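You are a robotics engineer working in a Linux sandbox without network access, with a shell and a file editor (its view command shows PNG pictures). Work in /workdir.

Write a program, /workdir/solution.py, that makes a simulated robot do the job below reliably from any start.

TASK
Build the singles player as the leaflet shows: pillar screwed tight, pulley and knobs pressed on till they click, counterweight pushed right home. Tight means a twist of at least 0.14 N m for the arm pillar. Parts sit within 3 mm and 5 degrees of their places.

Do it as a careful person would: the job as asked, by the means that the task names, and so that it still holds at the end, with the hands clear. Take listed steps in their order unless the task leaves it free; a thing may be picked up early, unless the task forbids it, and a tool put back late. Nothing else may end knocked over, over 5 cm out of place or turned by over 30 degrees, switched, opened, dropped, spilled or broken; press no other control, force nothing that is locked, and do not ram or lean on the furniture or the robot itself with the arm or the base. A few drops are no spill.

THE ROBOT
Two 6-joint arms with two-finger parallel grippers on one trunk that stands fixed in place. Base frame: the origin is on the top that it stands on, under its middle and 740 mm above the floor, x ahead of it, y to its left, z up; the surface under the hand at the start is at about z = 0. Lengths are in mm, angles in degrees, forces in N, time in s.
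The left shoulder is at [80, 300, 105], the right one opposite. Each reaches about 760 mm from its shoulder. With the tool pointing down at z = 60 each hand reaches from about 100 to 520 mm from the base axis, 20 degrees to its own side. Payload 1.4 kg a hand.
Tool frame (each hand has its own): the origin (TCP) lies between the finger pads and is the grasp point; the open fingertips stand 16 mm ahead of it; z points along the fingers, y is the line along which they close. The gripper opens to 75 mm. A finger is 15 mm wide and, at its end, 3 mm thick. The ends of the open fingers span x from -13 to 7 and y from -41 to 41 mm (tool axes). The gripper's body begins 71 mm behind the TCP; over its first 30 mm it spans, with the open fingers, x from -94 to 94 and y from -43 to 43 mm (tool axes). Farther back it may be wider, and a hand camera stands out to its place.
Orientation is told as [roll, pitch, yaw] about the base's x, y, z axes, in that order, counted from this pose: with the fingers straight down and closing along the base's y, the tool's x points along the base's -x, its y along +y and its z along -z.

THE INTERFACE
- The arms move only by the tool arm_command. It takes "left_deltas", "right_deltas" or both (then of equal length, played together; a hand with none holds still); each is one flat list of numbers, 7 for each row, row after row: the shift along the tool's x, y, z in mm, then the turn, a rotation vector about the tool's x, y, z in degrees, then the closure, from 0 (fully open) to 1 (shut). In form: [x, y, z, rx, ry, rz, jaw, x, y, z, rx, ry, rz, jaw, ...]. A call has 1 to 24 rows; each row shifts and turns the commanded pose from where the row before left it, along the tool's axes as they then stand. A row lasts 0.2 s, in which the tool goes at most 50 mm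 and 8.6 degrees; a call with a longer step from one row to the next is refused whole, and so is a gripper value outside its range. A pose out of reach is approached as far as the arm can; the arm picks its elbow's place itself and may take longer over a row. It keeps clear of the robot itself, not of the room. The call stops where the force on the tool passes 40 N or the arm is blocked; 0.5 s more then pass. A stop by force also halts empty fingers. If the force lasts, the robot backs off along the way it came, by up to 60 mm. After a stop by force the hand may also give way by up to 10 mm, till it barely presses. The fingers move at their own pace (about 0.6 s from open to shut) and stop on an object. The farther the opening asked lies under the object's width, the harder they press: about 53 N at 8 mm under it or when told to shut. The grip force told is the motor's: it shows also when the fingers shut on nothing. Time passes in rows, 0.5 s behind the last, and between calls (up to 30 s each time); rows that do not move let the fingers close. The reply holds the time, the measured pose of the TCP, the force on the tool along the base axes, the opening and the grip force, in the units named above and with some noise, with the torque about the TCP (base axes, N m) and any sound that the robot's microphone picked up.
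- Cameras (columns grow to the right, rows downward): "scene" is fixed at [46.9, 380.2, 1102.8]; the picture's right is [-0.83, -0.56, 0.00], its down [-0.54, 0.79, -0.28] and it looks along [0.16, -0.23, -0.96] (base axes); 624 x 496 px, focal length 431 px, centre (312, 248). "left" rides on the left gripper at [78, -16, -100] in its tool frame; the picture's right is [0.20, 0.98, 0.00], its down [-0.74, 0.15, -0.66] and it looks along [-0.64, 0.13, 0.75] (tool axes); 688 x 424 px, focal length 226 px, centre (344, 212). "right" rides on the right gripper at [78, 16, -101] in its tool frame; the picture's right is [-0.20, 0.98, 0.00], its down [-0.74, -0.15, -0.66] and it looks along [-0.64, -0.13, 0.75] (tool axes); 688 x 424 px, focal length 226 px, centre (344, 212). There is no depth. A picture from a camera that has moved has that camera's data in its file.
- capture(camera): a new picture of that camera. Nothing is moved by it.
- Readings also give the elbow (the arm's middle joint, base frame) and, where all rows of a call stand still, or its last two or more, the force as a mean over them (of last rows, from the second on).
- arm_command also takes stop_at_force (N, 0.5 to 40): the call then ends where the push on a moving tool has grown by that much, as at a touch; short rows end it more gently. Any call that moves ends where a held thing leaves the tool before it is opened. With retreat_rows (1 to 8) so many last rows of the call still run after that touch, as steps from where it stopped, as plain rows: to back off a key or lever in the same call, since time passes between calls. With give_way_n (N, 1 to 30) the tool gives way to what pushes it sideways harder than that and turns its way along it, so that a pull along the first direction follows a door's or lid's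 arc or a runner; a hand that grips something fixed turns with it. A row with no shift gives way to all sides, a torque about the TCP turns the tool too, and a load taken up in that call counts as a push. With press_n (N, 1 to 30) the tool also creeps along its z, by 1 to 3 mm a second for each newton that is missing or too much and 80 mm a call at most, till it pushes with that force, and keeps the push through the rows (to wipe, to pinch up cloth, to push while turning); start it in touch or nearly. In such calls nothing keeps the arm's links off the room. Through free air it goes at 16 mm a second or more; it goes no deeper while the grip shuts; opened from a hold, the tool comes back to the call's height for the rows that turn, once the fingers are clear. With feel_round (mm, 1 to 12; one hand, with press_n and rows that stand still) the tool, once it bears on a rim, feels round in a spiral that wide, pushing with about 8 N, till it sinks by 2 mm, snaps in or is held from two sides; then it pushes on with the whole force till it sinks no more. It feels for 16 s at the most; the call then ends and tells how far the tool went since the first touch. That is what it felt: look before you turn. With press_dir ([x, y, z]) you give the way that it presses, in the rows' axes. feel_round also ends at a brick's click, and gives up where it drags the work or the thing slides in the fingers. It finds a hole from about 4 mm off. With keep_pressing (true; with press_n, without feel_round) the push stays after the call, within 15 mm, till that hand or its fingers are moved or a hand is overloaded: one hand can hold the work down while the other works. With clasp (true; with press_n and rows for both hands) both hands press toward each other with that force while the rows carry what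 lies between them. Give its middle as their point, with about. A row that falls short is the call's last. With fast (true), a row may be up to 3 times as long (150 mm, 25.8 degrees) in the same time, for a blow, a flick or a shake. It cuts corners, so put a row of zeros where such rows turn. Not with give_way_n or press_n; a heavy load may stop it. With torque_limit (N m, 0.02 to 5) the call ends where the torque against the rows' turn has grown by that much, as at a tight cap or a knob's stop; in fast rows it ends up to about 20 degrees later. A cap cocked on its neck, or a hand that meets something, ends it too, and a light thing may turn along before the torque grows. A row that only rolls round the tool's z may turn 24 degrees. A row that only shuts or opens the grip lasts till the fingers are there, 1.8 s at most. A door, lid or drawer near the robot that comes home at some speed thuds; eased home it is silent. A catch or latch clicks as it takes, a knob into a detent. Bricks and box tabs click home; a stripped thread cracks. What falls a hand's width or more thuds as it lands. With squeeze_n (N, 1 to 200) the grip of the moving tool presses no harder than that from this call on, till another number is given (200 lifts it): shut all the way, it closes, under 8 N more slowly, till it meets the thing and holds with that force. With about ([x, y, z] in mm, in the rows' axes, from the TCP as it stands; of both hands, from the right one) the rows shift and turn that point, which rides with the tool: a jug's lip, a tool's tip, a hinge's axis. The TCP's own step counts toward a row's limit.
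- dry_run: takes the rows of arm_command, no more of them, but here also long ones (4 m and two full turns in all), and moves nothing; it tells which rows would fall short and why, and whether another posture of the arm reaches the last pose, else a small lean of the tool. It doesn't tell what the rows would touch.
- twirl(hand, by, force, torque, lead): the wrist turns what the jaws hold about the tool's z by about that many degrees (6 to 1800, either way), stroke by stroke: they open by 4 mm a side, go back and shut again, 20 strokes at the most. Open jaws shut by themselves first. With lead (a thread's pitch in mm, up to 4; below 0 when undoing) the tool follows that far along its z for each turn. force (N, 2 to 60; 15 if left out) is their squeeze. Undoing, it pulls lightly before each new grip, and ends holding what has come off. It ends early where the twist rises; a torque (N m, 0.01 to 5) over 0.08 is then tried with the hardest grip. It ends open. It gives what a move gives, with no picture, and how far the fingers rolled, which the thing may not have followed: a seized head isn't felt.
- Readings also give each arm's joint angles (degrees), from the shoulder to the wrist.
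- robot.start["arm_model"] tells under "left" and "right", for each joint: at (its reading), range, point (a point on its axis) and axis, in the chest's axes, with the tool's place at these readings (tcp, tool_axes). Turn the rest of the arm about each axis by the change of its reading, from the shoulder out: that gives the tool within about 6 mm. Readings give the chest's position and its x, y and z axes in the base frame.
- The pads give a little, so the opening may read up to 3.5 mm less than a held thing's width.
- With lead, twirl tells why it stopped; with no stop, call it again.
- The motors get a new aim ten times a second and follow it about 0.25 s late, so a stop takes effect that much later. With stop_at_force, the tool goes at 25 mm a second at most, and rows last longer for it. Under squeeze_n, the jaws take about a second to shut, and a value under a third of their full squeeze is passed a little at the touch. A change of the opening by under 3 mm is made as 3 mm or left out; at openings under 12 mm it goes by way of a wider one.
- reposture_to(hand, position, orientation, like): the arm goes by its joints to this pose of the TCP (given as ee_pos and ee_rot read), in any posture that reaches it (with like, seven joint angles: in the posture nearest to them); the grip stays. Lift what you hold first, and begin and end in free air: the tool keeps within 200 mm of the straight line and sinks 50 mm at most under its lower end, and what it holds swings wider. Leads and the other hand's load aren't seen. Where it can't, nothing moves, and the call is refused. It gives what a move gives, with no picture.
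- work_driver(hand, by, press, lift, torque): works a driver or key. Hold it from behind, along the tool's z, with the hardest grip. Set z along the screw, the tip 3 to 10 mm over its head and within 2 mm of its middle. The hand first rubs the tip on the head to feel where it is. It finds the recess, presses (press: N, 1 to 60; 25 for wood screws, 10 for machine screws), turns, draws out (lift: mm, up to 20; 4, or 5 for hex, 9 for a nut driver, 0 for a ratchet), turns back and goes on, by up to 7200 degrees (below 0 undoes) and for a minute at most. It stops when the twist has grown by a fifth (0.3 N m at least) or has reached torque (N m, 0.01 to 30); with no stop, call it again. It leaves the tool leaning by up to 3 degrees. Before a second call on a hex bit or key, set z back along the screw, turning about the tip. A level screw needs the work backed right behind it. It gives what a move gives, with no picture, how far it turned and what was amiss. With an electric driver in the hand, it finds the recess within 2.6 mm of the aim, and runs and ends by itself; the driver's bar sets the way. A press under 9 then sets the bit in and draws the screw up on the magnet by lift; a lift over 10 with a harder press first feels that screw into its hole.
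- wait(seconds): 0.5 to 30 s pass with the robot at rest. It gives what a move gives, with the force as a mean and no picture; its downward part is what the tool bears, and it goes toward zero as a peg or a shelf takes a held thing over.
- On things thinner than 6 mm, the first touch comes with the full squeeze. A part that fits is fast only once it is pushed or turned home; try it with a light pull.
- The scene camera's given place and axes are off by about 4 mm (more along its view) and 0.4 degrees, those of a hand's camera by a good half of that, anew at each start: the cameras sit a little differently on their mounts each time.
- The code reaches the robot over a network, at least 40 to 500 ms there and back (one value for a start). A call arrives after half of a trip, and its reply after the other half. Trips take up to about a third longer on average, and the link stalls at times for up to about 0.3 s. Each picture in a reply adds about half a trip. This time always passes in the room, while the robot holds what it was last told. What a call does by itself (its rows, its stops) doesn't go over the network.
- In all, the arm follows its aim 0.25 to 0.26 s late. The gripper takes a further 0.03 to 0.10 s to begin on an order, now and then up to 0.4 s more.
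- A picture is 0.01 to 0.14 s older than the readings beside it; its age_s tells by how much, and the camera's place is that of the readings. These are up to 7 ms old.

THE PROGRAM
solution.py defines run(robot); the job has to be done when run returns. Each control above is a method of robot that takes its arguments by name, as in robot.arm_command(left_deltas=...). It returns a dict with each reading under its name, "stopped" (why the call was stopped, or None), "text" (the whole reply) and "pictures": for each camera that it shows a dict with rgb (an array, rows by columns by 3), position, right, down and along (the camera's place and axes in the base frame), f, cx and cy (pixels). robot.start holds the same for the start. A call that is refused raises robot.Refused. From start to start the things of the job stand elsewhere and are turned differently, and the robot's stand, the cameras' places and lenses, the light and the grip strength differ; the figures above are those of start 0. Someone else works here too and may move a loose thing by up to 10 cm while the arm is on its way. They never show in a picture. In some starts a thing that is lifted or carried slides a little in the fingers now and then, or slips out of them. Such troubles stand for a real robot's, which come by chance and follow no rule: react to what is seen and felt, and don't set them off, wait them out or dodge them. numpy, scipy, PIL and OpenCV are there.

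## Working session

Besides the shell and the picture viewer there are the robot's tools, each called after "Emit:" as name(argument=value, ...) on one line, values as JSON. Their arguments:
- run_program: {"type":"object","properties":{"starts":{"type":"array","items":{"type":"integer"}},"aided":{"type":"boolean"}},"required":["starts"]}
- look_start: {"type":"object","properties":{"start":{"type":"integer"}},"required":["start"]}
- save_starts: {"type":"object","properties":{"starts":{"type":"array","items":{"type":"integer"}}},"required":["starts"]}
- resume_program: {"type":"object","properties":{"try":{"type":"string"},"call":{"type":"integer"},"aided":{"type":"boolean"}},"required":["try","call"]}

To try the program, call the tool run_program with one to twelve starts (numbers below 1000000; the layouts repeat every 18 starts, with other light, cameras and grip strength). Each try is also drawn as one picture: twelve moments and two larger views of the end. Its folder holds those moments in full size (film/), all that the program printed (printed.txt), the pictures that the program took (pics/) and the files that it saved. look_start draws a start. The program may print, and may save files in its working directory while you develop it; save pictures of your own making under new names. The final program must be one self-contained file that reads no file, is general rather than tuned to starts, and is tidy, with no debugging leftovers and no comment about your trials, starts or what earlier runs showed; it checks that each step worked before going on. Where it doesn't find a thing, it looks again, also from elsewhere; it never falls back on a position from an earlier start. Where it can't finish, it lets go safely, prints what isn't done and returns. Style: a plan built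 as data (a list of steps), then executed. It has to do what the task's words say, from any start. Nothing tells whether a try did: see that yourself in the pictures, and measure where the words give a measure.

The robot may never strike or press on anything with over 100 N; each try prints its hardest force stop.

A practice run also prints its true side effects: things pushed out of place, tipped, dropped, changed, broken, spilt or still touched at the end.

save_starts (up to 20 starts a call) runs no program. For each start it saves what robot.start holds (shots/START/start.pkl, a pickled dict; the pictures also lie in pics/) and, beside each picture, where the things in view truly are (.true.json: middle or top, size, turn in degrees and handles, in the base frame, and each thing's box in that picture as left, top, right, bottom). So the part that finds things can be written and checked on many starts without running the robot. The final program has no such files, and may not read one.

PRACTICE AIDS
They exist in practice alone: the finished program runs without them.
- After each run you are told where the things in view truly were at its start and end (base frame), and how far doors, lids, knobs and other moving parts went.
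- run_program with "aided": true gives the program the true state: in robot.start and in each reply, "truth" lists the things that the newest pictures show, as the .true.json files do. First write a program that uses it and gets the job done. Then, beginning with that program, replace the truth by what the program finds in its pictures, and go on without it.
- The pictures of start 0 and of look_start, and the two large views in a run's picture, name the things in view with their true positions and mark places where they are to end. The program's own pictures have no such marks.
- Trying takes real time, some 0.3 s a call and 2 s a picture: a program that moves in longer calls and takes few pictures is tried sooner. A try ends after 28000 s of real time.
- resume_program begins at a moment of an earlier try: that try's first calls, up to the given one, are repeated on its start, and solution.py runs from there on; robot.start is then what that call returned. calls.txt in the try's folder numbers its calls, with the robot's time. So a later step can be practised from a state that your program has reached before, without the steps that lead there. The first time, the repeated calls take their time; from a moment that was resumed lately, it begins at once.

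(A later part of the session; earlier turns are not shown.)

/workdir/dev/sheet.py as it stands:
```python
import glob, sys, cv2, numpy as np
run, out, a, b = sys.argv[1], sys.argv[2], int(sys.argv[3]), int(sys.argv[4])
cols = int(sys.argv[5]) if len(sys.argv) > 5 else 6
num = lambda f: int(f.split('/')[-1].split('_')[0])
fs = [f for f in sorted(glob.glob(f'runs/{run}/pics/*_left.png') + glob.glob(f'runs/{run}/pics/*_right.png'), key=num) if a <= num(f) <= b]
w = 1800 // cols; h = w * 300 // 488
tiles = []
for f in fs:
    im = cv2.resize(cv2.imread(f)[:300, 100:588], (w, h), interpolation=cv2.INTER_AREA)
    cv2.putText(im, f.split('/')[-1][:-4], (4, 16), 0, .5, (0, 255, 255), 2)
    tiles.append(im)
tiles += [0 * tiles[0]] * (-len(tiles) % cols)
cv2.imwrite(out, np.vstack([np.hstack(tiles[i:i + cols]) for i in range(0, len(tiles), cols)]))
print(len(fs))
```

View /workdir/dev/p275.png

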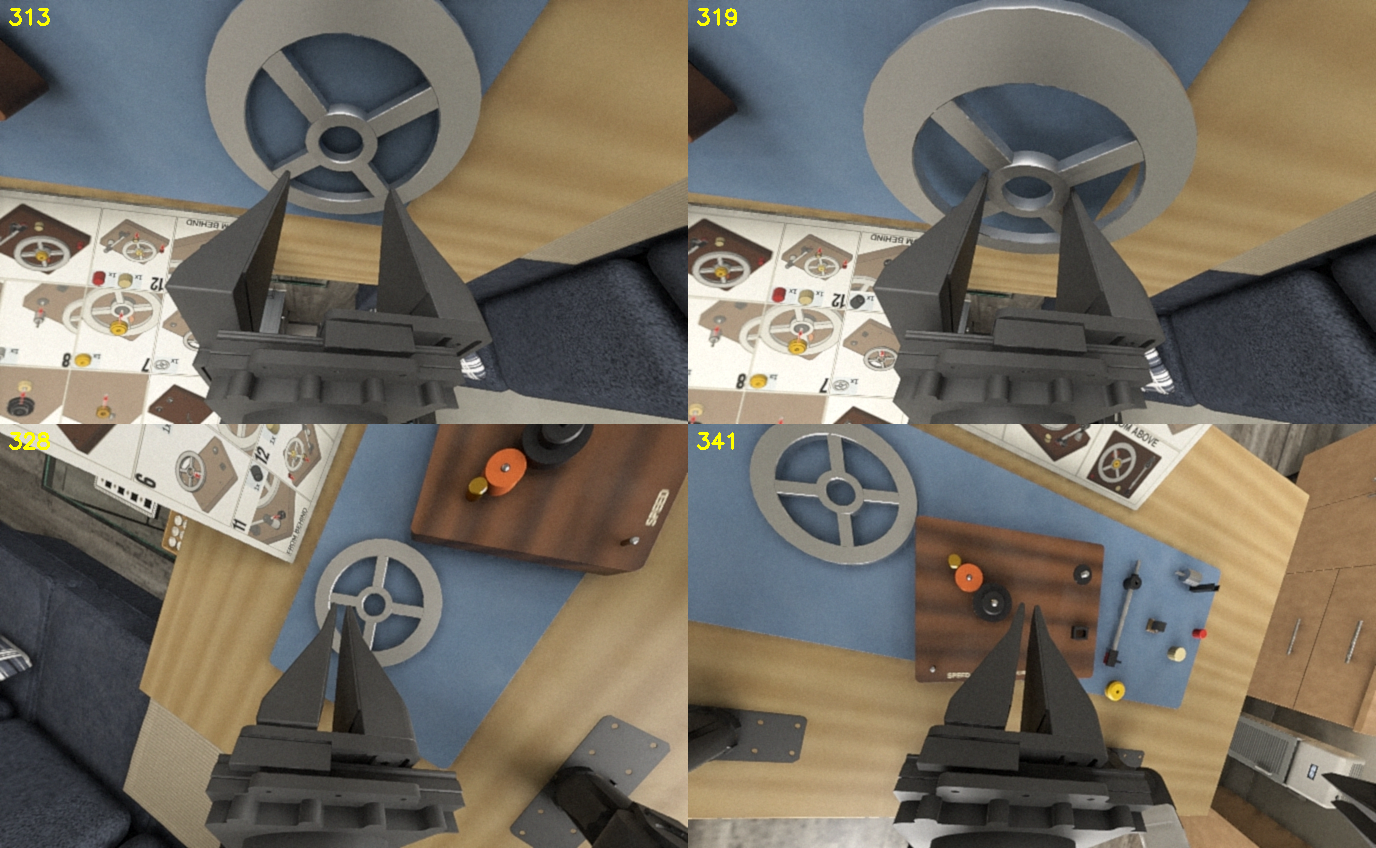

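Emit:
run_program(starts=[276,277,278,279,280,281,300,301,302,303,304,305], aided=false)

```text
start 276: the program ran to its end; ended at 1278 s after 707 calls; force stops 0; side effects: none; picture: runs/043_start276/film.png
truly, at the start (base frame, mm): walnut plinth middle [358.0, 32.0, 51.0], turned 2.0 degrees; brass bearing middle [139.0, 102.0, 5.0], turned -173.0 degrees; platter hub middle [135.0, 222.0, 10.0], turned -28.0 degrees; idler wheel middle [167.0, 30.0, 9.0], turned -127.0 degrees; spoked platter middle [387.0, 353.0, 13.0], turned 4.0 degrees; singles adapter middle [197.0, -277.0, 14.0], turned 40.0 degrees; arm rest middle [450.0, -335.0, 32.0], turned -90.0 degrees; tone arm middle [358.0, -189.0, 19.0], turned -90.0 degrees; counterweight middle [355.0, -265.0, 23.0], turned -90.0 degrees; motor pulley middle [225.0, 279.0, 16.0], turned -112.0 degrees; arm pillar middle [443.0, -240.0, 21.0], turned 109.0 degrees; speed knob middle [331.0, -379.0, 17.0], turned -132.0 degrees; volume knob middle [315.0, -335.0, 17.0], turned -90.0 degrees; blue work mat middle [355.0, 10.0, 7.0], turned -90.0 degrees; singles player leaflet middle [629.0, -11.0, 133.0], turned -91.0 degrees
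truly, at the end (base frame, mm): walnut plinth middle [358.0, 32.0, 51.0], turned 2.0 degrees; platter hub middle [320.0, 36.0, 66.0], turned 18.0 degrees; spoked platter middle [320.0, 35.0, 71.0], turned -88.0 degrees; singles adapter middle [320.0, 36.0, 83.0], turned 21.0 degrees; arm rest middle [458.0, 3.0, 71.0], turned 2.0 degrees; tone arm middle [461.0, 36.0, 89.0], turned 0.0 degrees; counterweight middle [457.0, 119.0, 90.0], turned 0.0 degrees; arm pillar middle [456.0, 94.0, 75.0], turned 175.0 degrees; speed knob middle [250.0, -58.0, 56.0], turned -71.0 degrees; volume knob middle [406.0, -50.0, 56.0], turned -59.0 degrees

start 277: the program ran to its end; ended at 1116 s after 660 calls; force stops 0; side effects: none; picture: runs/043_start277/film.png
truly, at the start (base frame, mm): walnut plinth middle [340.0, -40.0, 51.0], turned -90.0 degrees; brass bearing middle [136.0, 135.0, 5.0], turned -17.0 degrees; platter hub middle [255.0, 320.0, 18.0], turned -99.0 degrees; idler wheel middle [193.0, -49.0, 14.0], turned 100.0 degrees; spoked platter middle [424.0, 305.0, 13.0], turned -132.0 degrees; singles adapter middle [185.0, -142.0, 11.0], turned 154.0 degrees; arm rest middle [450.0, -385.0, 32.0], turned -90.0 degrees; tone arm middle [358.0, -239.0, 19.0], turned -90.0 degrees; counterweight middle [355.0, -315.0, 23.0], turned -90.0 degrees; motor pulley middle [32.0, 132.0, 8.0], turned 15.0 degrees; arm pillar middle [496.0, -266.0, 21.0], turned -162.0 degrees; speed knob middle [354.0, -381.0, 17.0], turned -90.0 degrees; volume knob middle [315.0, -385.0, 17.0], turned -90.0 degrees; blue work mat middle [355.0, -40.0, 7.0], turned -90.0 degrees; singles player leaflet middle [626.0, -91.0, 133.0], turned -90.0 degrees
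truly, at the end (base frame, mm): walnut plinth middle [341.0, -40.0, 51.0], turned -90.0 degrees; platter hub middle [346.0, -2.0, 66.0], turned 173.0 degrees; idler wheel middle [377.0, 29.0, 55.0], turned -54.0 degrees; spoked platter middle [346.0, -1.0, 71.0], turned 180.0 degrees; singles adapter middle [346.0, -3.0, 83.0], turned 114.0 degrees; arm rest middle [309.0, -140.0, 70.0], turned -89.0 degrees; tone arm middle [341.0, -145.0, 89.0], turned -89.0 degrees; counterweight middle [424.0, -140.0, 90.0], turned -89.0 degrees; motor pulley middle [395.0, 47.0, 56.0], turned 15.0 degrees; arm pillar middle [399.0, -140.0, 75.0], turned -96.0 degrees; speed knob middle [255.0, 72.0, 56.0], turned -16.0 degrees; volume knob middle [257.0, -85.0, 56.0], turned -30.0 degrees

start 278: the program ran to its end; ended at 1056 s after 634 calls; force stops 0; side effects: none; picture: runs/043_start278/film.png
truly, at the start (base frame, mm): walnut plinth middle [308.0, -224.0, 51.0], turned 84.0 degrees; brass bearing middle [98.0, 98.0, 5.0], turned 152.0 degrees; platter hub middle [68.0, -115.0, 10.0], turned -80.0 degrees; idler wheel middle [250.0, -585.0, 17.0], turned -90.0 degrees; spoked platter middle [437.0, 101.0, 13.0], turned -170.0 degrees; singles adapter middle [211.0, -520.0, 15.0], turned 134.0 degrees; arm rest middle [450.0, -585.0, 32.0], turned -90.0 degrees; tone arm middle [474.0, -290.0, 19.0], turned -174.0 degrees; counterweight middle [355.0, -515.0, 23.0], turned -90.0 degrees; motor pulley middle [211.0, 89.0, 16.0], turned 117.0 degrees; arm pillar middle [483.0, -540.0, 21.0], turned 70.0 degrees; speed knob middle [332.0, -561.0, 17.0], turned 176.0 degrees; volume knob middle [248.0, -634.0, 17.0], turned -179.0 degrees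; blue work mat middle [355.0, -240.0, 7.0], turned -90.0 degrees
truly, at the end (base frame, mm): walnut plinth middle [308.0, -224.0, 51.0], turned 84.0 degrees; brass bearing middle [300.0, -261.0, 51.0], turned 72.0 degrees; platter hub middle [300.0, -261.0, 66.0], turned -146.0 degrees; idler wheel middle [266.0, -288.0, 55.0], turned 8.0 degrees; spoked platter middle [300.0, -261.0, 71.0], turned 174.0 degrees; singles adapter middle [300.0, -261.0, 83.0], turned -157.0 degrees; arm rest middle [351.0, -128.0, 70.0], turned -95.0 degrees; tone arm middle [319.0, -119.0, 89.0], turned 84.0 degrees; counterweight middle [236.0, -116.0, 90.0], turned 84.0 degrees; arm pillar middle [261.0, -118.0, 75.0], turned 171.0 degrees; speed knob middle [382.0, -344.0, 56.0], turned -145.0 degrees; volume knob middle [397.0, -188.0, 56.0], turned -95.0 degrees; blue work mat middle [355.0, -240.0, 7.0], turned -90.0 degrees

start 279: the program ran to its end; ended at 1178 s after 706 calls; force stops 0; side effects: none; picture: runs/043_start279/film.png
truly, at the start (base frame, mm): walnut plinth middle [340.0, 60.0, 51.0], turned -90.0 degrees; brass bearing middle [217.0, 247.0, 13.0], turned -176.0 degrees; platter hub middle [255.0, 328.0, 18.0], turned -90.0 degrees; idler wheel middle [111.0, -39.0, 9.0], turned -125.0 degrees; spoked platter middle [471.0, 402.0, 13.0], turned 73.0 degrees; singles adapter middle [185.0, 57.0, 11.0], turned 42.0 degrees; arm rest middle [450.0, -285.0, 32.0], turned -90.0 degrees; tone arm middle [404.0, -150.0, 19.0], turned 93.0 degrees; counterweight middle [355.0, -215.0, 23.0], turned -90.0 degrees; motor pulley middle [188.0, 414.0, 8.0], turned -9.0 degrees; arm pillar middle [470.0, -240.0, 21.0], turned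 102.0 degrees; speed knob middle [429.0, -339.0, 17.0], turned 0.0 degrees; volume knob middle [294.0, -285.0, 17.0], turned -94.0 degrees; blue work mat middle [355.0, 60.0, 7.0], turned -90.0 degrees; singles player leaflet middle [626.0, 56.0, 133.0], turned -90.0 degrees
truly, at the end (base frame, mm): walnut plinth middle [340.0, 60.0, 51.0], turned -90.0 degrees; platter hub middle [345.0, 98.0, 66.0], turned -120.0 degrees; idler wheel middle [376.0, 129.0, 55.0], turned -20.0 degrees; spoked platter middle [344.0, 98.0, 71.0], turned 90.0 degrees; singles adapter middle [345.0, 98.0, 83.0], turned 7.0 degrees; arm rest middle [308.0, -40.0, 70.0], turned -90.0 degrees; tone arm middle [341.0, -44.0, 89.0], turned -90.0 degrees; counterweight middle [423.0, -40.0, 90.0], turned -90.0 degrees; motor pulley middle [394.0, 147.0, 56.0], turned -39.0 degrees; arm pillar middle [398.0, -40.0, 75.0], turned -86.0 degrees; speed knob middle [254.0, 172.0, 56.0], turned 60.0 degrees; volume knob middle [256.0, 15.0, 56.0], turned -34.0 degrees

start 280: the program ran to its end; ended at 1109 s after 758 calls; force stops 0; side effects: none; picture: runs/043_start280/film.png
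truly, at the start (base frame, mm): walnut plinth middle [306.0, 195.0, 51.0], turned -164.0 degrees; brass bearing middle [217.0, 371.0, 13.0], turned 16.0 degrees; platter hub middle [92.0, 477.0, 10.0], turned -178.0 degrees; idler wheel middle [185.0, -129.0, 13.0], turned -118.0 degrees; spoked platter middle [467.0, 504.0, 13.0], turned -105.0 degrees; singles adapter middle [245.0, -43.0, 15.0], turned 63.0 degrees; arm rest middle [450.0, -185.0, 32.0], turned -90.0 degrees; tone arm middle [418.0, -30.0, 19.0], turned -91.0 degrees; counterweight middle [355.0, -115.0, 23.0], turned -90.0 degrees; motor pulley middle [227.0, 435.0, 16.0], turned 148.0 degrees; arm pillar middle [426.0, -127.0, 21.0], turned 60.0 degrees; speed knob middle [331.0, -230.0, 17.0], turned 41.0 degrees; volume knob middle [315.0, -185.0, 17.0], turned -90.0 degrees; blue work mat middle [355.0, 160.0, 7.0], turned -90.0 degrees; singles player leaflet middle [644.0, 153.0, 133.0], turned -90.0 degrees
truly, at the end (base frame, mm): walnut plinth middle [306.0, 195.0, 51.0], turned -164.0 degrees; platter hub middle [344.0, 200.0, 66.0], turned 77.0 degrees; idler wheel middle [382.0, 180.0, 55.0], turned -132.0 degrees; spoked platter middle [344.0, 199.0, 71.0], turned -74.0 degrees; singles adapter middle [344.0, 201.0, 83.0], turned 109.0 degrees; tone arm middle [206.0, 165.0, 89.0], turned -164.0 degrees; motor pulley middle [405.0, 167.0, 56.0], turned 90.0 degrees; speed knob middle [390.0, 309.0, 56.0], turned 59.0 degrees; volume knob middle [240.0, 263.0, 56.0], turned 16.0 degrees; blue work mat middle [355.0, 160.0, 7.0], turned -90.0 degrees

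start 281: the program ran to its end; ended at 1197 s after 759 calls; force stops 0; side effects: none; picture: runs/043_start281/film.png
truly, at the start (base frame, mm): walnut plinth middle [344.0, -262.0, 51.0], turned 169.0 degrees; brass bearing middle [68.0, -163.0, 5.0], turned 46.0 degrees; platter hub middle [260.0, 70.0, 18.0], turned -91.0 degrees; idler wheel middle [92.0, -507.0, 9.0], turned 12.0 degrees; spoked platter middle [424.0, 109.0, 13.0], turned 100.0 degrees; singles adapter middle [246.0, -558.0, 15.0], turned 66.0 degrees; arm rest middle [452.0, -570.0, 32.0], turned -90.0 degrees; tone arm middle [361.0, -424.0, 19.0], turned -90.0 degrees; counterweight middle [358.0, -499.0, 23.0], turned -90.0 degrees; motor pulley middle [210.0, 79.0, 16.0], turned 103.0 degrees; arm pillar middle [420.0, -485.0, 21.0], turned -73.0 degrees; speed knob middle [395.0, -623.0, 17.0], turned 48.0 degrees; volume knob middle [317.0, -569.0, 17.0], turned -90.0 degrees; blue work mat middle [360.0, -224.0, 7.0], turned -90.0 degrees
truly, at the end (base frame, mm): walnut plinth middle [345.0, -262.0, 51.0], turned 169.0 degrees; brass bearing middle [381.0, -274.0, 51.0], turned -94.0 degrees; platter hub middle [381.0, -274.0, 66.0], turned -146.0 degrees; idler wheel middle [405.0, -310.0, 55.0], turned 60.0 degrees; spoked platter middle [382.0, -274.0, 71.0], turned 79.0 degrees; singles adapter middle [381.0, -274.0, 83.0], turned 114.0 degrees; arm rest middle [252.0, -212.0, 70.0], turned -11.0 degrees; tone arm middle [241.0, -243.0, 89.0], turned 170.0 degrees; counterweight middle [231.0, -325.0, 90.0], turned 170.0 degrees; motor pulley middle [420.0, -331.0, 56.0], turned 33.0 degrees; arm pillar middle [236.0, -300.0, 75.0], turned -118.0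 degrees; speed knob middle [470.0, -198.0, 56.0], turned 114.0 degrees; volume knob middle [316.0, -171.0, 56.0], turned -26.0 degrees; blue work mat middle [360.0, -224.0, 7.0], turned -90.0 degrees

start 300: the program ran to its end; ended at 1067 s after 682 calls; force stops 0; side effects: none; picture: runs/043_start300/film.png
truly, at the start (base frame, mm): walnut plinth middle [340.0, 160.0, 51.0], turned -90.0 degrees; brass bearing middle [212.0, 358.0, 13.0], turned 37.0 degrees; platter hub middle [214.0, 434.0, 18.0], turned 106.0 degrees; idler wheel middle [136.0, -60.0, 9.0], turned 37.0 degrees; spoked platter middle [423.0, 462.0, 13.0], turned 87.0 degrees; singles adapter middle [121.0, 206.0, 7.0], turned -19.0 degrees; arm rest middle [450.0, -185.0, 32.0], turned -90.0 degrees; tone arm middle [491.0, 103.0, 19.0], turned 179.0 degrees; counterweight middle [355.0, -115.0, 23.0], turned -90.0 degrees; motor pulley middle [267.0, 529.0, 16.0], turned -126.0 degrees; arm pillar middle [429.0, -66.0, 21.0], turned -131.0 degrees; speed knob middle [392.0, -223.0, 17.0], turned 83.0 degrees; volume knob middle [329.0, -240.0, 17.0], turned 126.0 degrees; blue work mat middle [355.0, 160.0, 7.0], turned -90.0 degrees; singles player leaflet middle [636.0, 189.0, 133.0], turned -92.0 degrees
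truly, at the end (base frame, mm): walnut plinth middle [340.0, 161.0, 51.0], turned -90.0 degrees; platter hub middle [345.0, 198.0, 66.0], turned 48.0 degrees; idler wheel middle [376.0, 229.0, 55.0], turned 124.0 degrees; spoked platter middle [345.0, 198.0, 71.0], turned 90.0 degrees; singles adapter middle [346.0, 199.0, 83.0], turned -108.0 degrees; arm rest middle [308.0, 60.0, 70.0], turned -89.0 degrees; tone arm middle [341.0, 55.0, 89.0], turned -89.0 degrees; counterweight middle [423.0, 61.0, 90.0], turned -89.0 degrees; arm pillar middle [398.0, 60.0, 75.0], turned -146.0 degrees; speed knob middle [255.0, 273.0, 56.0], turned -178.0 degrees; volume knob middle [256.0, 116.0, 56.0], turned 170.0 degrees; blue work mat middle [355.0, 160.0, 7.0], turned -90.0 degrees

start 301: the program ran to its end; ended at 1235 s after 690 calls; force stops 1, the hardest at 40 N; side effects: none; picture: runs/043_start301/film.png
truly, at the start (base frame, mm): walnut plinth middle [357.0, 252.0, 51.0], turned -11.0 degrees; brass bearing middle [205.0, 551.0, 13.0], turned -81.0 degrees; platter hub middle [139.0, 441.0, 10.0], turned 37.0 degrees; idler wheel middle [206.0, -48.0, 17.0], turned -10.0 degrees; spoked platter middle [368.0, 565.0, 13.0], turned 89.0 degrees; singles adapter middle [152.0, 73.0, 7.0], turned -145.0 degrees; arm rest middle [451.0, -89.0, 32.0], turned -90.0 degrees; tone arm middle [359.0, 56.0, 19.0], turned -90.0 degrees; motor pulley middle [54.0, 543.0, 8.0], turned 23.0 degrees; arm pillar middle [479.0, -46.0, 21.0], turned 91.0 degrees; speed knob middle [416.0, -89.0, 17.0], turned 135.0 degrees; volume knob middle [316.0, -89.0, 17.0], turned -90.0 degrees; blue work mat middle [355.0, 256.0, 7.0], turned -90.0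 degrees; singles player leaflet middle [636.0, 270.0, 133.0], turned -88.0 degrees
truly, at the end (base frame, mm): walnut plinth middle [358.0, 252.0, 51.0], turned -11.0 degrees; brass bearing middle [322.0, 264.0, 51.0], turned -153.0 degrees; platter hub middle [321.0, 264.0, 66.0], turned -49.0 degrees; idler wheel middle [297.0, 300.0, 55.0], turned -6.0 degrees; spoked platter middle [322.0, 264.0, 71.0], turned 79.0 degrees; singles adapter middle [322.0, 264.0, 83.0], turned -81.0 degrees; arm rest middle [451.0, 202.0, 70.0], turned -10.0 degrees; tone arm middle [461.0, 233.0, 89.0], turned -10.0 degrees; counterweight middle [471.0, 315.0, 90.0], turned -10.0 degrees; arm pillar middle [467.0, 290.0, 75.0], turned 38.0 degrees; speed knob middle [232.0, 188.0, 56.0], turned 169.0 degrees; volume knob middle [387.0, 161.0, 56.0], turned -57.0 degrees; blue work mat middle [356.0, 256.0, 7.0], turned -90.0 degrees

start 302: the program ran to its end; ended at 1131 s after 718 calls; force stops 0; side effects: none; picture: runs/043_start302/film.png
truly, at the start (base frame, mm): walnut plinth middle [372.0, 258.0, 51.0], turned -169.0 degrees; platter hub middle [235.0, 559.0, 18.0], turned 52.0 degrees; idler wheel middle [216.0, -102.0, 17.0], turned 156.0 degrees; spoked platter middle [409.0, 607.0, 13.0], turned 64.0 degrees; singles adapter middle [151.0, -14.0, 7.0], turned -118.0 degrees; arm rest middle [450.0, -85.0, 32.0], turned -90.0 degrees; tone arm middle [358.0, 61.0, 19.0], turned -90.0 degrees; counterweight middle [355.0, -15.0, 23.0], turned -90.0 degrees; arm pillar middle [419.0, 3.0, 21.0], turned -43.0 degrees; speed knob middle [387.0, -100.0, 17.0], turned 12.0 degrees; volume knob middle [310.0, -116.0, 17.0], turned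 82.0 degrees; blue work mat middle [355.0, 260.0, 7.0], turned -90.0 degrees; singles player leaflet middle [635.0, 260.0, 133.0], turned -90.0 degrees
truly, at the end (base frame, mm): walnut plinth middle [372.0, 258.0, 51.0], turned -169.0 degrees; platter hub middle [411.0, 260.0, 66.0], turned -12.0 degrees; idler wheel middle [447.0, 235.0, 55.0], turned -163.0 degrees; spoked platter middle [411.0, 260.0, 71.0], turned 12.0 degrees; singles adapter middle [411.0, 260.0, 83.0], turned -43.0 degrees; arm rest middle [268.0, 271.0, 70.0], turned -170.0 degrees; tone arm middle [271.0, 238.0, 89.0], turned -170.0 degrees; counterweight middle [290.0, 158.0, 90.0], turned -170.0 degrees; arm pillar middle [285.0, 183.0, 75.0], turned -142.0 degrees; speed knob middle [467.0, 363.0, 56.0], turned 83.0 degrees; volume knob middle [313.0, 332.0, 56.0], turned 153.0 degrees; blue work mat middle [355.0, 260.0, 7.0], turned -90.0 degrees

start 303: the program ran to its end; ended at 1087 s after 711 calls; force stops 0; side effects: none; picture: runs/043_start303/film.png
truly, at the start (base frame, mm): walnut plinth middle [370.0, 135.0, 51.0], turned 0.0 degrees; brass bearing middle [207.0, 278.0, 13.0], turned -3.0 degrees; platter hub middle [251.0, 387.0, 18.0], turned -176.0 degrees; idler wheel middle [228.0, -154.0, 17.0], turned 100.0 degrees; spoked platter middle [468.0, 530.0, 13.0], turned 149.0 degrees; singles adapter middle [111.0, 138.0, 7.0], turned -62.0 degrees; arm rest middle [455.0, -163.0, 32.0], turned -90.0 degrees; tone arm middle [313.0, -20.0, 19.0], turned -96.0 degrees; counterweight middle [360.0, -93.0, 23.0], turned -90.0 degrees; motor pulley middle [104.0, 459.0, 8.0], turned -18.0 degrees; arm pillar middle [469.0, -120.0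, 21.0], turned 120.0 degrees; speed knob middle [386.0, -134.0, 17.0], turned -135.0 degrees; volume knob middle [340.0, -217.0, 17.0], turned 124.0 degrees; blue work mat middle [361.0, 182.0, 7.0], turned -90.0 degrees; singles player leaflet middle [643.0, 50.0, 133.0], turned -91.0 degrees
truly, at the end (base frame, mm): walnut plinth middle [370.0, 135.0, 51.0], turned 0.0 degrees; platter hub middle [332.0, 140.0, 66.0], turned 124.0 degrees; idler wheel middle [301.0, 170.0, 55.0], turned 146.0 degrees; spoked platter middle [331.0, 141.0, 71.0], turned 90.0 degrees; singles adapter middle [332.0, 140.0, 83.0], turned 93.0 degrees; arm rest middle [470.0, 104.0, 70.0], turned -1.0 degrees; tone arm middle [474.0, 136.0, 89.0], turned 0.0 degrees; counterweight middle [470.0, 219.0, 90.0], turned 0.0 degrees; arm pillar middle [470.0, 193.0, 75.0], turned 71.0 degrees; speed knob middle [259.0, 48.0, 56.0], turned -105.0 degrees; volume knob middle [416.0, 51.0, 56.0], turned 110.0 degrees; blue work mat middle [361.0, 182.0, 7.0], turned -90.0 degrees

start 304: the program ran to its end; ended at 860 s after 392 calls; force stops 0; side effects: none; picture: runs/043_start304/film.png
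truly, at the start (base frame, mm): walnut plinth middle [340.0, 260.0, 51.0], turned -90.0 degrees; platter hub middle [181.0, 326.0, 15.0], turned 108.0 degrees; idler wheel middle [121.0, 108.0, 9.0], turned 153.0 degrees; spoked platter middle [415.0, 609.0, 13.0], turned 52.0 degrees; singles adapter middle [208.0, 30.0, 15.0], turned -113.0 degrees; arm rest middle [450.0, -85.0, 32.0], turned -90.0 degrees; tone arm middle [358.0, 61.0, 19.0], turned -90.0 degrees; counterweight middle [355.0, -15.0, 23.0], turned -90.0 degrees; motor pulley middle [76.0, 494.0, 8.0], turned -102.0 degrees; arm pillar middle [482.0, -6.0, 21.0], turned -19.0 degrees; speed knob middle [400.0, -126.0, 17.0], turned -78.0 degrees; volume knob middle [337.0, -115.0, 17.0], turned -59.0 degrees; blue work mat middle [355.0, 260.0, 7.0], turned -90.0 degrees; singles player leaflet middle [632.0, 252.0, 133.0], turned -92.0 degrees
truly, at the end (base frame, mm): walnut plinth middle [340.0, 260.0, 51.0], turned -90.0 degrees; brass bearing middle [345.0, 298.0, 51.0], turned -168.0 degrees; platter hub middle [333.0, 454.0, 34.0], turned 43.0 degrees; idler wheel middle [121.0, 108.0, 9.0], turned 153.0 degrees; spoked platter middle [415.0, 609.0, 13.0], turned 52.0 degrees; singles adapter middle [208.0, 30.0, 15.0], turned -113.0 degrees; tone arm middle [358.0, 61.0, 19.0], turned -90.0 degrees; motor pulley middle [76.0, 494.0, 8.0], turned -102.0 degrees; speed knob middle [400.0, -126.0, 17.0], turned -78.0 degrees; blue work mat middle [355.0, 260.0, 7.0], turned -90.0 degrees
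Stopped, as the platter hub does not seat. Not fitted: platter hub, motor pulley, idler wheel, spoked platter, singles adapter, arm pillar, arm rest, tone arm, counterweight, volume knob, speed knob.

start 305: the program ran to its end; ended at 1026 s after 694 calls; force stops 0; side effects: none; picture: runs/043_start305/film.png
truly, at the start (base frame, mm): walnut plinth middle [290.0, 110.0, 51.0], turned -90.0 degrees; brass bearing middle [88.0, 48.0, 5.0], turned 43.0 degrees; platter hub middle [169.0, 387.0, 18.0], turned -38.0 degrees; idler wheel middle [59.0, -99.0, 9.0], turned 146.0 degrees; spoked platter middle [337.0, 413.0, 13.0], turned 159.0 degrees; singles adapter middle [102.0, -25.0, 7.0], turned 95.0 degrees; arm rest middle [400.0, -235.0, 32.0], turned -90.0 degrees; tone arm middle [308.0, -89.0, 19.0], turned -90.0 degrees; counterweight middle [305.0, -165.0, 23.0], turned -90.0 degrees; arm pillar middle [407.0, -144.0, 21.0], turned 63.0 degrees; speed knob middle [351.0, -210.0, 17.0], turned -90.0 degrees; volume knob middle [283.0, -270.0, 17.0], turned -136.0 degrees; blue work mat middle [305.0, 110.0, 7.0], turned -90.0 degrees; singles player leaflet middle [583.0, 135.0, 133.0], turned -92.0 degrees
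truly, at the end (base frame, mm): walnut plinth middle [290.0, 110.0, 51.0], turned -90.0 degrees; platter hub middle [295.0, 148.0, 66.0], turned -129.0 degrees; idler wheel middle [326.0, 179.0, 55.0], turned -64.0 degrees; spoked platter middle [295.0, 148.0, 71.0], turned -180.0 degrees; singles adapter middle [296.0, 148.0, 83.0], turned 143.0 degrees; arm rest middle [259.0, 10.0, 70.0], turned -90.0 degrees; tone arm middle [291.0, 6.0, 89.0], turned -90.0 degrees; counterweight middle [373.0, 10.0, 90.0], turned -90.0 degrees; motor pulley middle [344.0, 197.0, 56.0], turned -92.0 degrees; arm pillar middle [348.0, 10.0, 75.0], turned -5.0 degrees; speed knob middle [204.0, 222.0, 56.0], turned 1.0 degrees
```

```bash
cd /workdir; for d in runs/043_start*; do echo "$d: $(cat $d/printed.txt)"; done; python3 dev/sheet.py 043_start304 dev/s304.png 135 2000 8; python3 dev/sheet.py 043_start301 dev/s301.png 128 2000 10; grep -v -E "arm_command$|capture$|dry_run$|reposture_to$" runs/043_start301/calls.txt | head
```

```text
runs/043_start276: 
runs/043_start277: 
runs/043_start278: 
runs/043_start279: 
runs/043_start280: 
runs/043_start281: 
runs/043_start300: 
runs/043_start301: 
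runs/043_start302: 
runs/043_start303: 
runs/043_start304: Stopped, as the platter hub does not seat. Not fitted: platter hub, motor pulley, idler wheel, spoked platter, singles adapter, arm pillar, arm rest, tone arm, counterweight, volume knob, speed knob.
runs/043_start305: 
46
77
```

View /workdir/dev/s304.png

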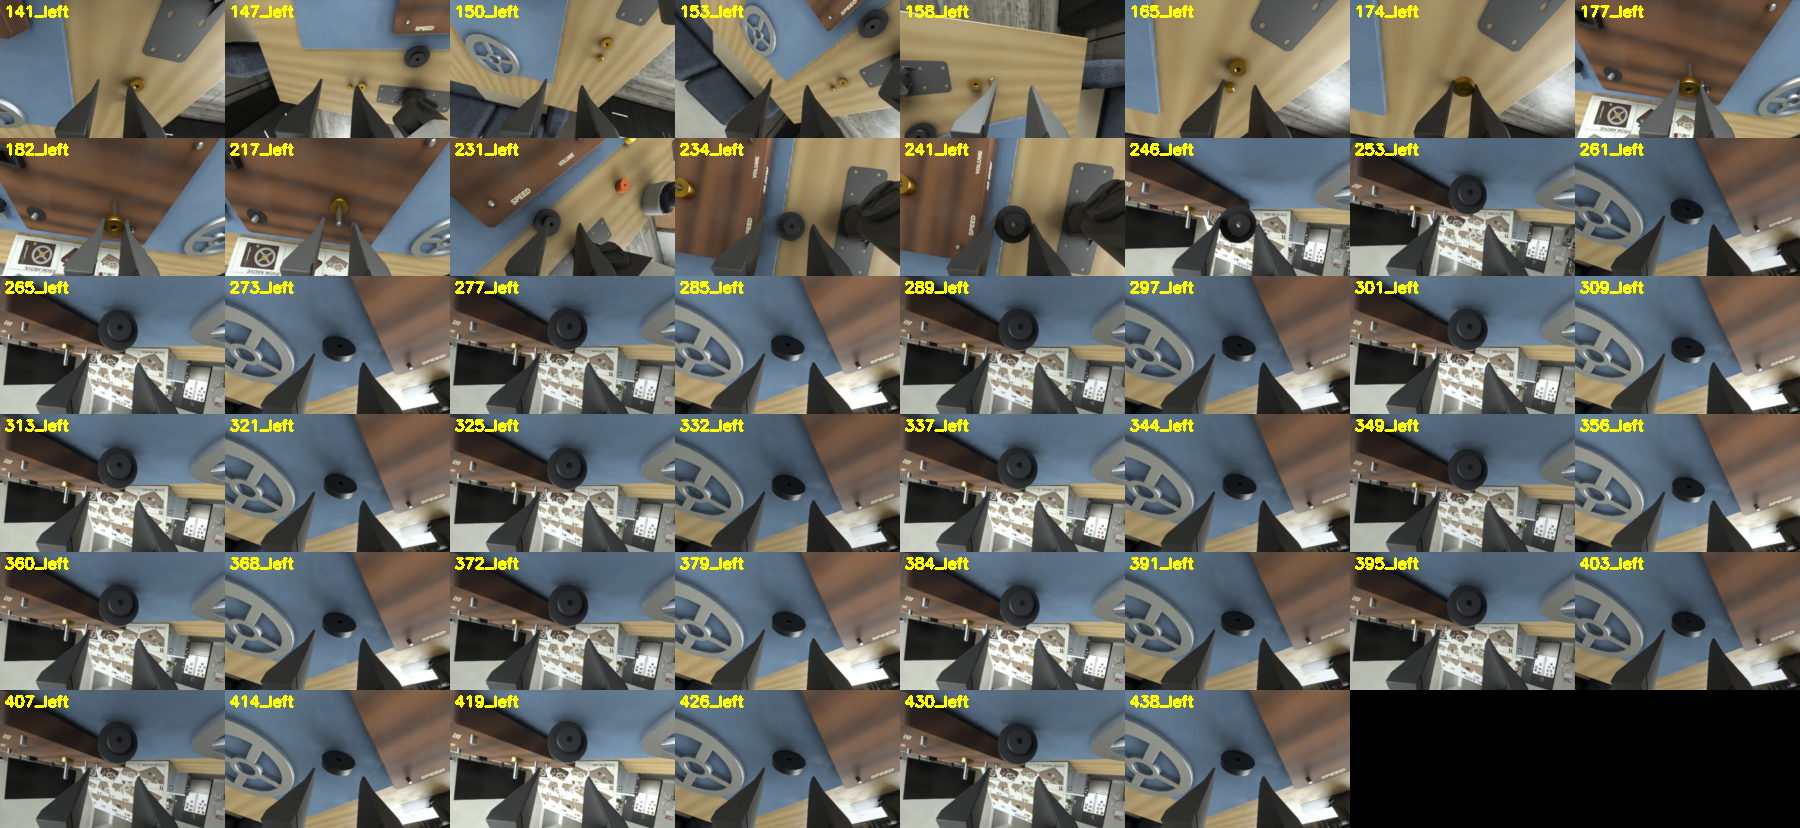

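```bash
cd /workdir; cat src/g_plan.py
```

```text
# ---------------------------------------------------------------- planning grips and the way of a part to its seat

SLACK = 11.         # how much wider than a part the fingers stand as they come and go
SNUG = .55          # the share of that, and of the other clearances, that has to do in a tight spot
HOVER = 42.         # how far above its grip the hand stops to look at a part
STANDOFF = 11.5     # how far short of the first touch it stops to look at a seat
AFAR = (0, 90, 75, 90, 0)       # a posture, but for its azimuth, with the hand well away from the robot
STEEPEST = np.cos(np.radians(54))
ACROSS = ry(-90)                # turns the tool to point at a part's axis from its x side
COST = attrgetter('cost')
Approach = namedtuple('Approach', 'way reach force')    # from where and how far the hand comes, and how hard it pushes
FROM_ABOVE = Approach(UP, HOVER, 0)


def bite(part, lean):
    """The tool's pose on a part, leaning so from its axis: as deep as what lies under the part allows."""
    low, high = part.band
    for height, depth in itertools.product((.5, .6, .7, .8), np.arange(5, part.shallowest + .1, .5)):
        G = shift(z=low + (high - low) * (height if abs(lean) < 90 else 1 - height)) @ ry(lean + 180) @ shift(z=-depth)
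        tips = move(G, BLADE[:4])
        if ((abs(lean) > 60 or tips[:, 2].min() > low + 1.7) and (abs(lean) < 120 or tips[:, 2].max() < high - 1.7)
                and (not 35 < abs(lean) < 145 or (-np.sign(lean) * tips[:, 0]).max() < part.width(0) / 2 - part.spare)):
            return G
    return None


def squared(part, X):
    """The pose of a round part, turned about its axis so that its y is level."""
    return X if part.folds or abs(X[2, 2]) > .9999 else X @ rz(heading(X[2, :2]))


def swept(part, X, across, by):
    """The part's pose after level fingers, closing about along `across`, have pushed it that far and squared it up."""
    middle, level = shift(*part.middle(X)), unit(across * (1, 1, 0))
    return middle @ twist(np.r_[level * by, np.degrees(np.cross(across, level))]) @ inv(middle) @ X


@dataclass(eq=False)
class Hold:
    """One way for an arm to have a part at some pose."""
    arm: Arm
    pose: np.ndarray    # the part's
    grip: np.ndarray    # the tool's, in the part's frame
    width: float
    approach: Approach = FROM_ABOVE
    ease: float = 1.    # the share of the usual clearances that it has
    sweep: float = 0.   # how far the fingers, as they shut, push the part to that pose
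    cost: float = 0.

    @property
    def tool(self):
        return self.pose @ self.grip

    def before(self, share=1.):
        """The tool's pose on its approach, at that share of the way back."""
        return shift(*self.approach.way * self.approach.reach * share) @ self.tool

    @property
    def opening(self):
        return min(OPEN, self.width + SLACK * self.ease + 2 * abs(self.sweep))


class Planner:
    """Finds the next carry for a step: to the seat if that can be done, else to where the part can be taken anew."""

    def __init__(self, cell, step, shunned=()):
        self.cell, self.step, self.part, self.shunned = cell, step, step.part, shunned
        self.obstacles = {arm: cell.obstacles(arm, self.part, parked=True) for arm in cell.arms}
        bites = ((lean, bite(self.part, lean)) for lean in np.arange(-172.5, 180.1, 7.5))
        self.bites = {lean: G for lean, G in bites if G is not None}
        self.fits, self.known, self.questions = cache(self.fits), {}, 0

    def fits(self, hold, strictness=1.):
        """Whether the hand is clear there and on its approach."""
        arm, own, others = hold.arm, Obstacles(placed(self.part.solids, hold.pose)), self.obstacles[hold.arm]
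        postures, ease = [], hold.ease * strictness
        if ease == 1 and self.failures(hold) > 1:
            return False
        for share in (0, 1, .5):
            q = arm.solve(hold.before(share), (1.5 if share else 2.5) * strictness)
            if q is None or q[2] < STRETCHED * ease:
                return False
            hand, links = arm.body(q, hold.opening)
            shut = placed(fingers(hold.width), arm.tool(q)) if hold.sweep else []
            for obstacles, movers, gap in ((others, hand[:4] + shut, 1), (own, hand, 2), (others, hand[4:], 4),
                                           (others, links[1:], 8), (Obstacles(links[:2]), hand, 2 - LEEWAY)):
                gap = min(gap, gap * ease)
                if obstacles.room(movers, gap, gap) < gap:
                    return False
            postures.append(q)
        there, above, between = postures
        last = [above, between, there, there + arm.strain_for(-hold.approach.way * hold.approach.force, there)]
        if (last[-1] < LOW).any() or (last[-1] > HIGH).any():
            return False
        inward = shift(*unit(arm.foot - hold.tool[:2, 3]) * LEEWAY * ease)
        last += [np.clip(arm.solve(inward @ arm.tool(q), -np.inf), LOW + 1, HIGH - 1) for q in (there, above)]
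        if not any(arm.cramped(q) for q in last):
            return True
        self.cell.park(self.cell.other(arm))
        stations = [arm.q, np.r_[arm.q[0], AFAR], np.r_[above[0], AFAR], raised(arm, above, 60)]
        self.questions += 1
        return self.questions < 250 and arm.allows(
            [*(q for a, b in zip(stations, stations[1:]) for q in np.linspace(a, b, 5)[1:]), *last], len(last))

    def failures(self, hold):
        """How often something went wrong at a hold like this one."""
        T = hold.tool
        return sum(norm(untwist(inv(bad) @ shift(z=bad[2, 3] - T[2, 3]) @ T)) < 25 for bad in self.shunned)

    def awkwardness(self, hold):
        """What speaks against a hold: joints near their limits, a lean, a finger by the mat's edge, failures there."""
        arm, T, slack = hold.arm, hold.tool, np.inf
        for pose in (T, hold.before()):
            q = arm.solve(pose) if norm(pose[:2, 3] - arm.foot) < 680 else None
            if q is None:
                return np.inf
            slack = np.minimum(slack, np.minimum(q - LOW, HIGH - q))
        dots = dots_of(placed(fingers(hold.opening), T))
        by_edge = np.clip(self.cell.on_mat(dots[dots[:, 2] < MAT_TOP]).max(initial=-6) + 6, 0, 5)
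        return ((1, 1, 3, 1, 1, 1) @ np.exp(-slack / 7) + 2 * abs(T[2, 1]) + 2 * (T[2, 0] + .15) ** 2
                + .5 * by_edge + 3 * self.failures(hold))

    def grips(self, leans, ease):
        """The ways to take the part, each as its kind, the tool's pose, the width and a cost."""
        part, length = self.part, self.part.band[1]
        for side in part.sides or range(0, 360, 15):
            for lean in leans or self.bites:
                grip = rz(side) @ self.bites[lean] @ shift(z=4 * (ease - 1))
                yield (lean, side * bool(part.folds)), grip, part.width(side), 0
            for flip in (90, -90) * (len(part.solids) == 1 and not leans):
                yield ('by its ends', flip), rz(side) @ shift(11.5, 0, length / 2) @ ACROSS @ rz(flip), length, 3

    def holds(self, poses, approach=FROM_ABOVE, leans=None, ease=1., asides=(0,)):
        """The holds within reach for any of the poses (each comes with a cost): kind by kind, the cheapest first.

        With an aside of 1 or -1 the fingers stand wide open, and the part lies next to one of them.
        """
        kinds = {}
        for (X, extra), (kind, grip, width, cost), aside in itertools.product(poses, self.grips(leans, ease), asides):
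            across, sweep = X[:3, :3] @ grip[:3, 1], aside * (OPEN - width - SLACK * ease) / 2
            if aside:
                X, cost = swept(self.part, X, across, sweep), cost + 5 * abs(across[2])
            for arm in self.cell.arms * bool(X[2] @ grip[:, 2] < -STEEPEST and abs(across[2]) < .6):
                hold = Hold(arm, X, grip, width, approach, ease, sweep)
                hold.cost = extra + cost + self.awkwardness(hold)
                if np.isfinite(hold.cost):
                    kinds.setdefault((arm.name, kind), []).append(hold)
        return {kind: sorted(holds, key=COST) for kind, holds in kinds.items()}

    def match(self, *choices):
        """The cheapest holds of one kind that fit, one from each choice; those that don't fit are struck off."""
        while True:
            rows = [[choice.get(kind) for choice in choices] for kind in choices[0]]
            row = min(filter(all, rows), key=lambda row: sum(holds[0].cost for holds in row), default=[])
            misfits = next((holds for holds in row if not self.fits(holds[0])), None)
            if misfits is None:
                return [holds[0] for holds in row]
            del misfits[0]

    def seatings(self):
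        step, seat = self.step, self.cell.plinth @ self.step.seat
        poses = [(seat @ rz(360 * k / self.part.folds), 0) for k in range(self.part.folds)] or [(seat, 0)]
        for force, ease in itertools.product((step.force + 5, 0), (1, SNUG)):
            holds = self.holds(poses, Approach(seat[:3, 2], step.travel + STANDOFF, force), ease=ease)
            if self.match(holds):
                return holds
        raise Trouble(f'no hand can get at the seat of the {self.part.name}')

    def strokes(self):
        """The holds, 10 degrees apart, of the longest clockwise stroke round the part in its seat."""
        seat, width, best = self.cell.plinth @ self.step.seat, self.part.width(0), (-1e9, [])
        for arm, lean in itertools.product(self.cell.arms, np.arange(-45, 46, 7.5)):
            holds = [Hold(arm, seat, rz(-side) @ self.bites[lean], width, Approach(UP, 24, 3)) for side in range(0, 360, 10)]
            fitting = [arm.solve(hold.tool, 5) is not None and self.fits(hold) for hold in holds]
            for first in np.flatnonzero(fitting):
                n = next(n for n in range(12) if n == 11 or not fitting[(first + n) % 36])
                stroke = (holds * 2)[first:first + n]
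                swing = abs(np.diff([arm.solve(hold.tool) for hold in stroke], axis=0)).sum(0)
                best = max(best, (n - abs(lean) / 10 - swing[:5].sum() / 100, stroke), key=lambda pair: pair[0])
        if len(best[1]) < 3:
            raise Trouble(f'no hand has room to turn the {self.part.name}')
        return best[1]

    def pinch(self, short):
        """A hold over the tube, one finger behind the weight, which is so far short, and one before the pivot."""
        X, holds = self.cell.plinth @ self.step.seat @ shift(z=short), []
        between = shift(21.3, 0, (WEIGHT_LENGTH - PIVOT_TO_WEIGHT - short) / 2) @ ACROSS
        for arm, side, flip in itertools.product(self.cell.arms, range(0, 360, 10), (90, -90)):
            hold = Hold(arm, X, rz(side) @ between @ rz(flip) @ shift(-1.7), OPEN, Approach(UP, 30, 0))
            if hold.tool[2, 2] < -.78:
                holds.append(replace(hold, cost=self.awkwardness(hold) + 8 * (1 + hold.tool[2, 2])))
        for ease, hold in itertools.product((1, SNUG), sorted(holds, key=COST)):
            if np.isfinite(hold.cost) and self.fits(replace(hold, ease=ease)):
                return hold
        raise Trouble(f'no hand has room to push the {self.part.name} home')

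    def takings(self, X, ease=1., asides=(0,)):
        key = X.tobytes(), ease, asides
            self.known[key] = self.holds([(squared(self.part, X), 0)], ease=ease, asides=asides)

    def tippings(self, X):
        """The holds at which a round part is let go a little short of standing upright at X."""
        key = X.tobytes()
            poses = [(X @ rz(yaw) @ ry(tilt), tilt / 8) for yaw in range(0, 360, 45) for tilt in (8, 16)]
            poses = [(shift(z=self.part.lowest(X) - self.part.lowest(Y)) @ Y, cost) for Y, cost in poses]
            self.known[key] = self.holds(poses if X[2, 2] > .99 and not self.part.folds else [],
                                         leans=[lean for lean in self.bites if 40 < abs(lean) < 70])

    def rests(self, start, attitude, any_turn=False):
        """Free places to put the part down in that attitude, the handiest first."""
        cell, part = self.cell, self.part
        feet = np.array([arm.foot for arm in cell.arms])
        near = [feet[np.argmin(norm(feet - X[:2, 3]))] for X in (start, cell.plinth @ self.step.seat)]
        spots = np.array(list(itertools.product(range(100, 460, 30), range(-600, 601, 30))), float)
        spots = spots[abs(spots[:, 1] - cell.mat[1, 3]) < TABLE_END - 60]
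        awkward = sum(np.square((norm(spots - foot) - 320) / 60) for foot in near) + norm(spots - start[:2, 3]) / 200
        things, used = Obstacles(cell.things(part)), []
        yaws = range(0, 360, 45) if any_turn or attitude[2, 2] < .5 or part.folds else (0,)
        for spot in spots[np.argsort(awkward)]:
            if len(used) < 10 and all(norm(spot - other) > 50 for other in used):
                poses = [cell.laid(part, rz(yaw) @ attitude, spot) for yaw in yaws]
                poses = [X for X in poses if cell.off_edge(part, X, 10) and things.room(placed(part.solids, X), 28) >= 28]
                used += [spot] * bool(poses)
                yield from poses

    def carry(self, takings, Y):
        return self.match(takings, self.takings(Y)) or self.match(takings, self.tippings(Y))

    def stopover(self, X, takings, seatings):
        """A carry to a place from which one more takes the part to its seat, or else two more."""
        attitudes = [ACROSS] if self.step.how == 'squeeze' else [EYE]
        if X[2, 2] < .7 and self.step.how != 'squeeze':
            attitudes.append(untilted(squared(self.part, X)) if X[2, 2] > -.7 else ACROSS)
        places, good = [Y for attitude in attitudes for Y in self.rests(X, attitude)], []
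        for Y in places:
            if self.match(self.takings(Y), seatings):
                good.append(Y)
                if self.carry(takings, Y):
                    return self.carry(takings, Y)
        for Y in places:
            if self.match(takings, self.takings(Y)) and any(self.carry(self.takings(Y), Z) for Z in good):
                return self.carry(takings, Y)
        return []

    def next_carry(self, X):
        """The holds at which to take the part and to let it go, and whether that is in its seat.

        Where the hand has no room right over the part, the fingers sweep it out, and it is laid down first.
        """
        seatings = self.seatings()
        for ease, asides in ((1, (0,)), (SNUG, (0,)), (SNUG, (1, -1))):
            takings = self.takings(X, ease, asides)
            direct = not any(asides) and self.match(takings, seatings)
            carry = direct or self.match(takings) and self.stopover(X, takings, seatings)
            if carry:
                return *carry, bool(direct)
        raise Astray(f'no hand can take the {self.part.name} to its seat')

    def way_out(self, taken):
        """Where to put the part in hand down: where it was taken, if it lay well there."""
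        if self.cell.lies_low(self.part, taken.pose):
            return taken
        for Y in self.rests(taken.pose, untilted(taken.pose), any_turn=True):
            if self.fits(replace(taken, pose=Y, approach=FROM_ABOVE)):
                return replace(taken, pose=Y)
        raise Trouble(f'there is no room to put the {self.part.name} down')
```

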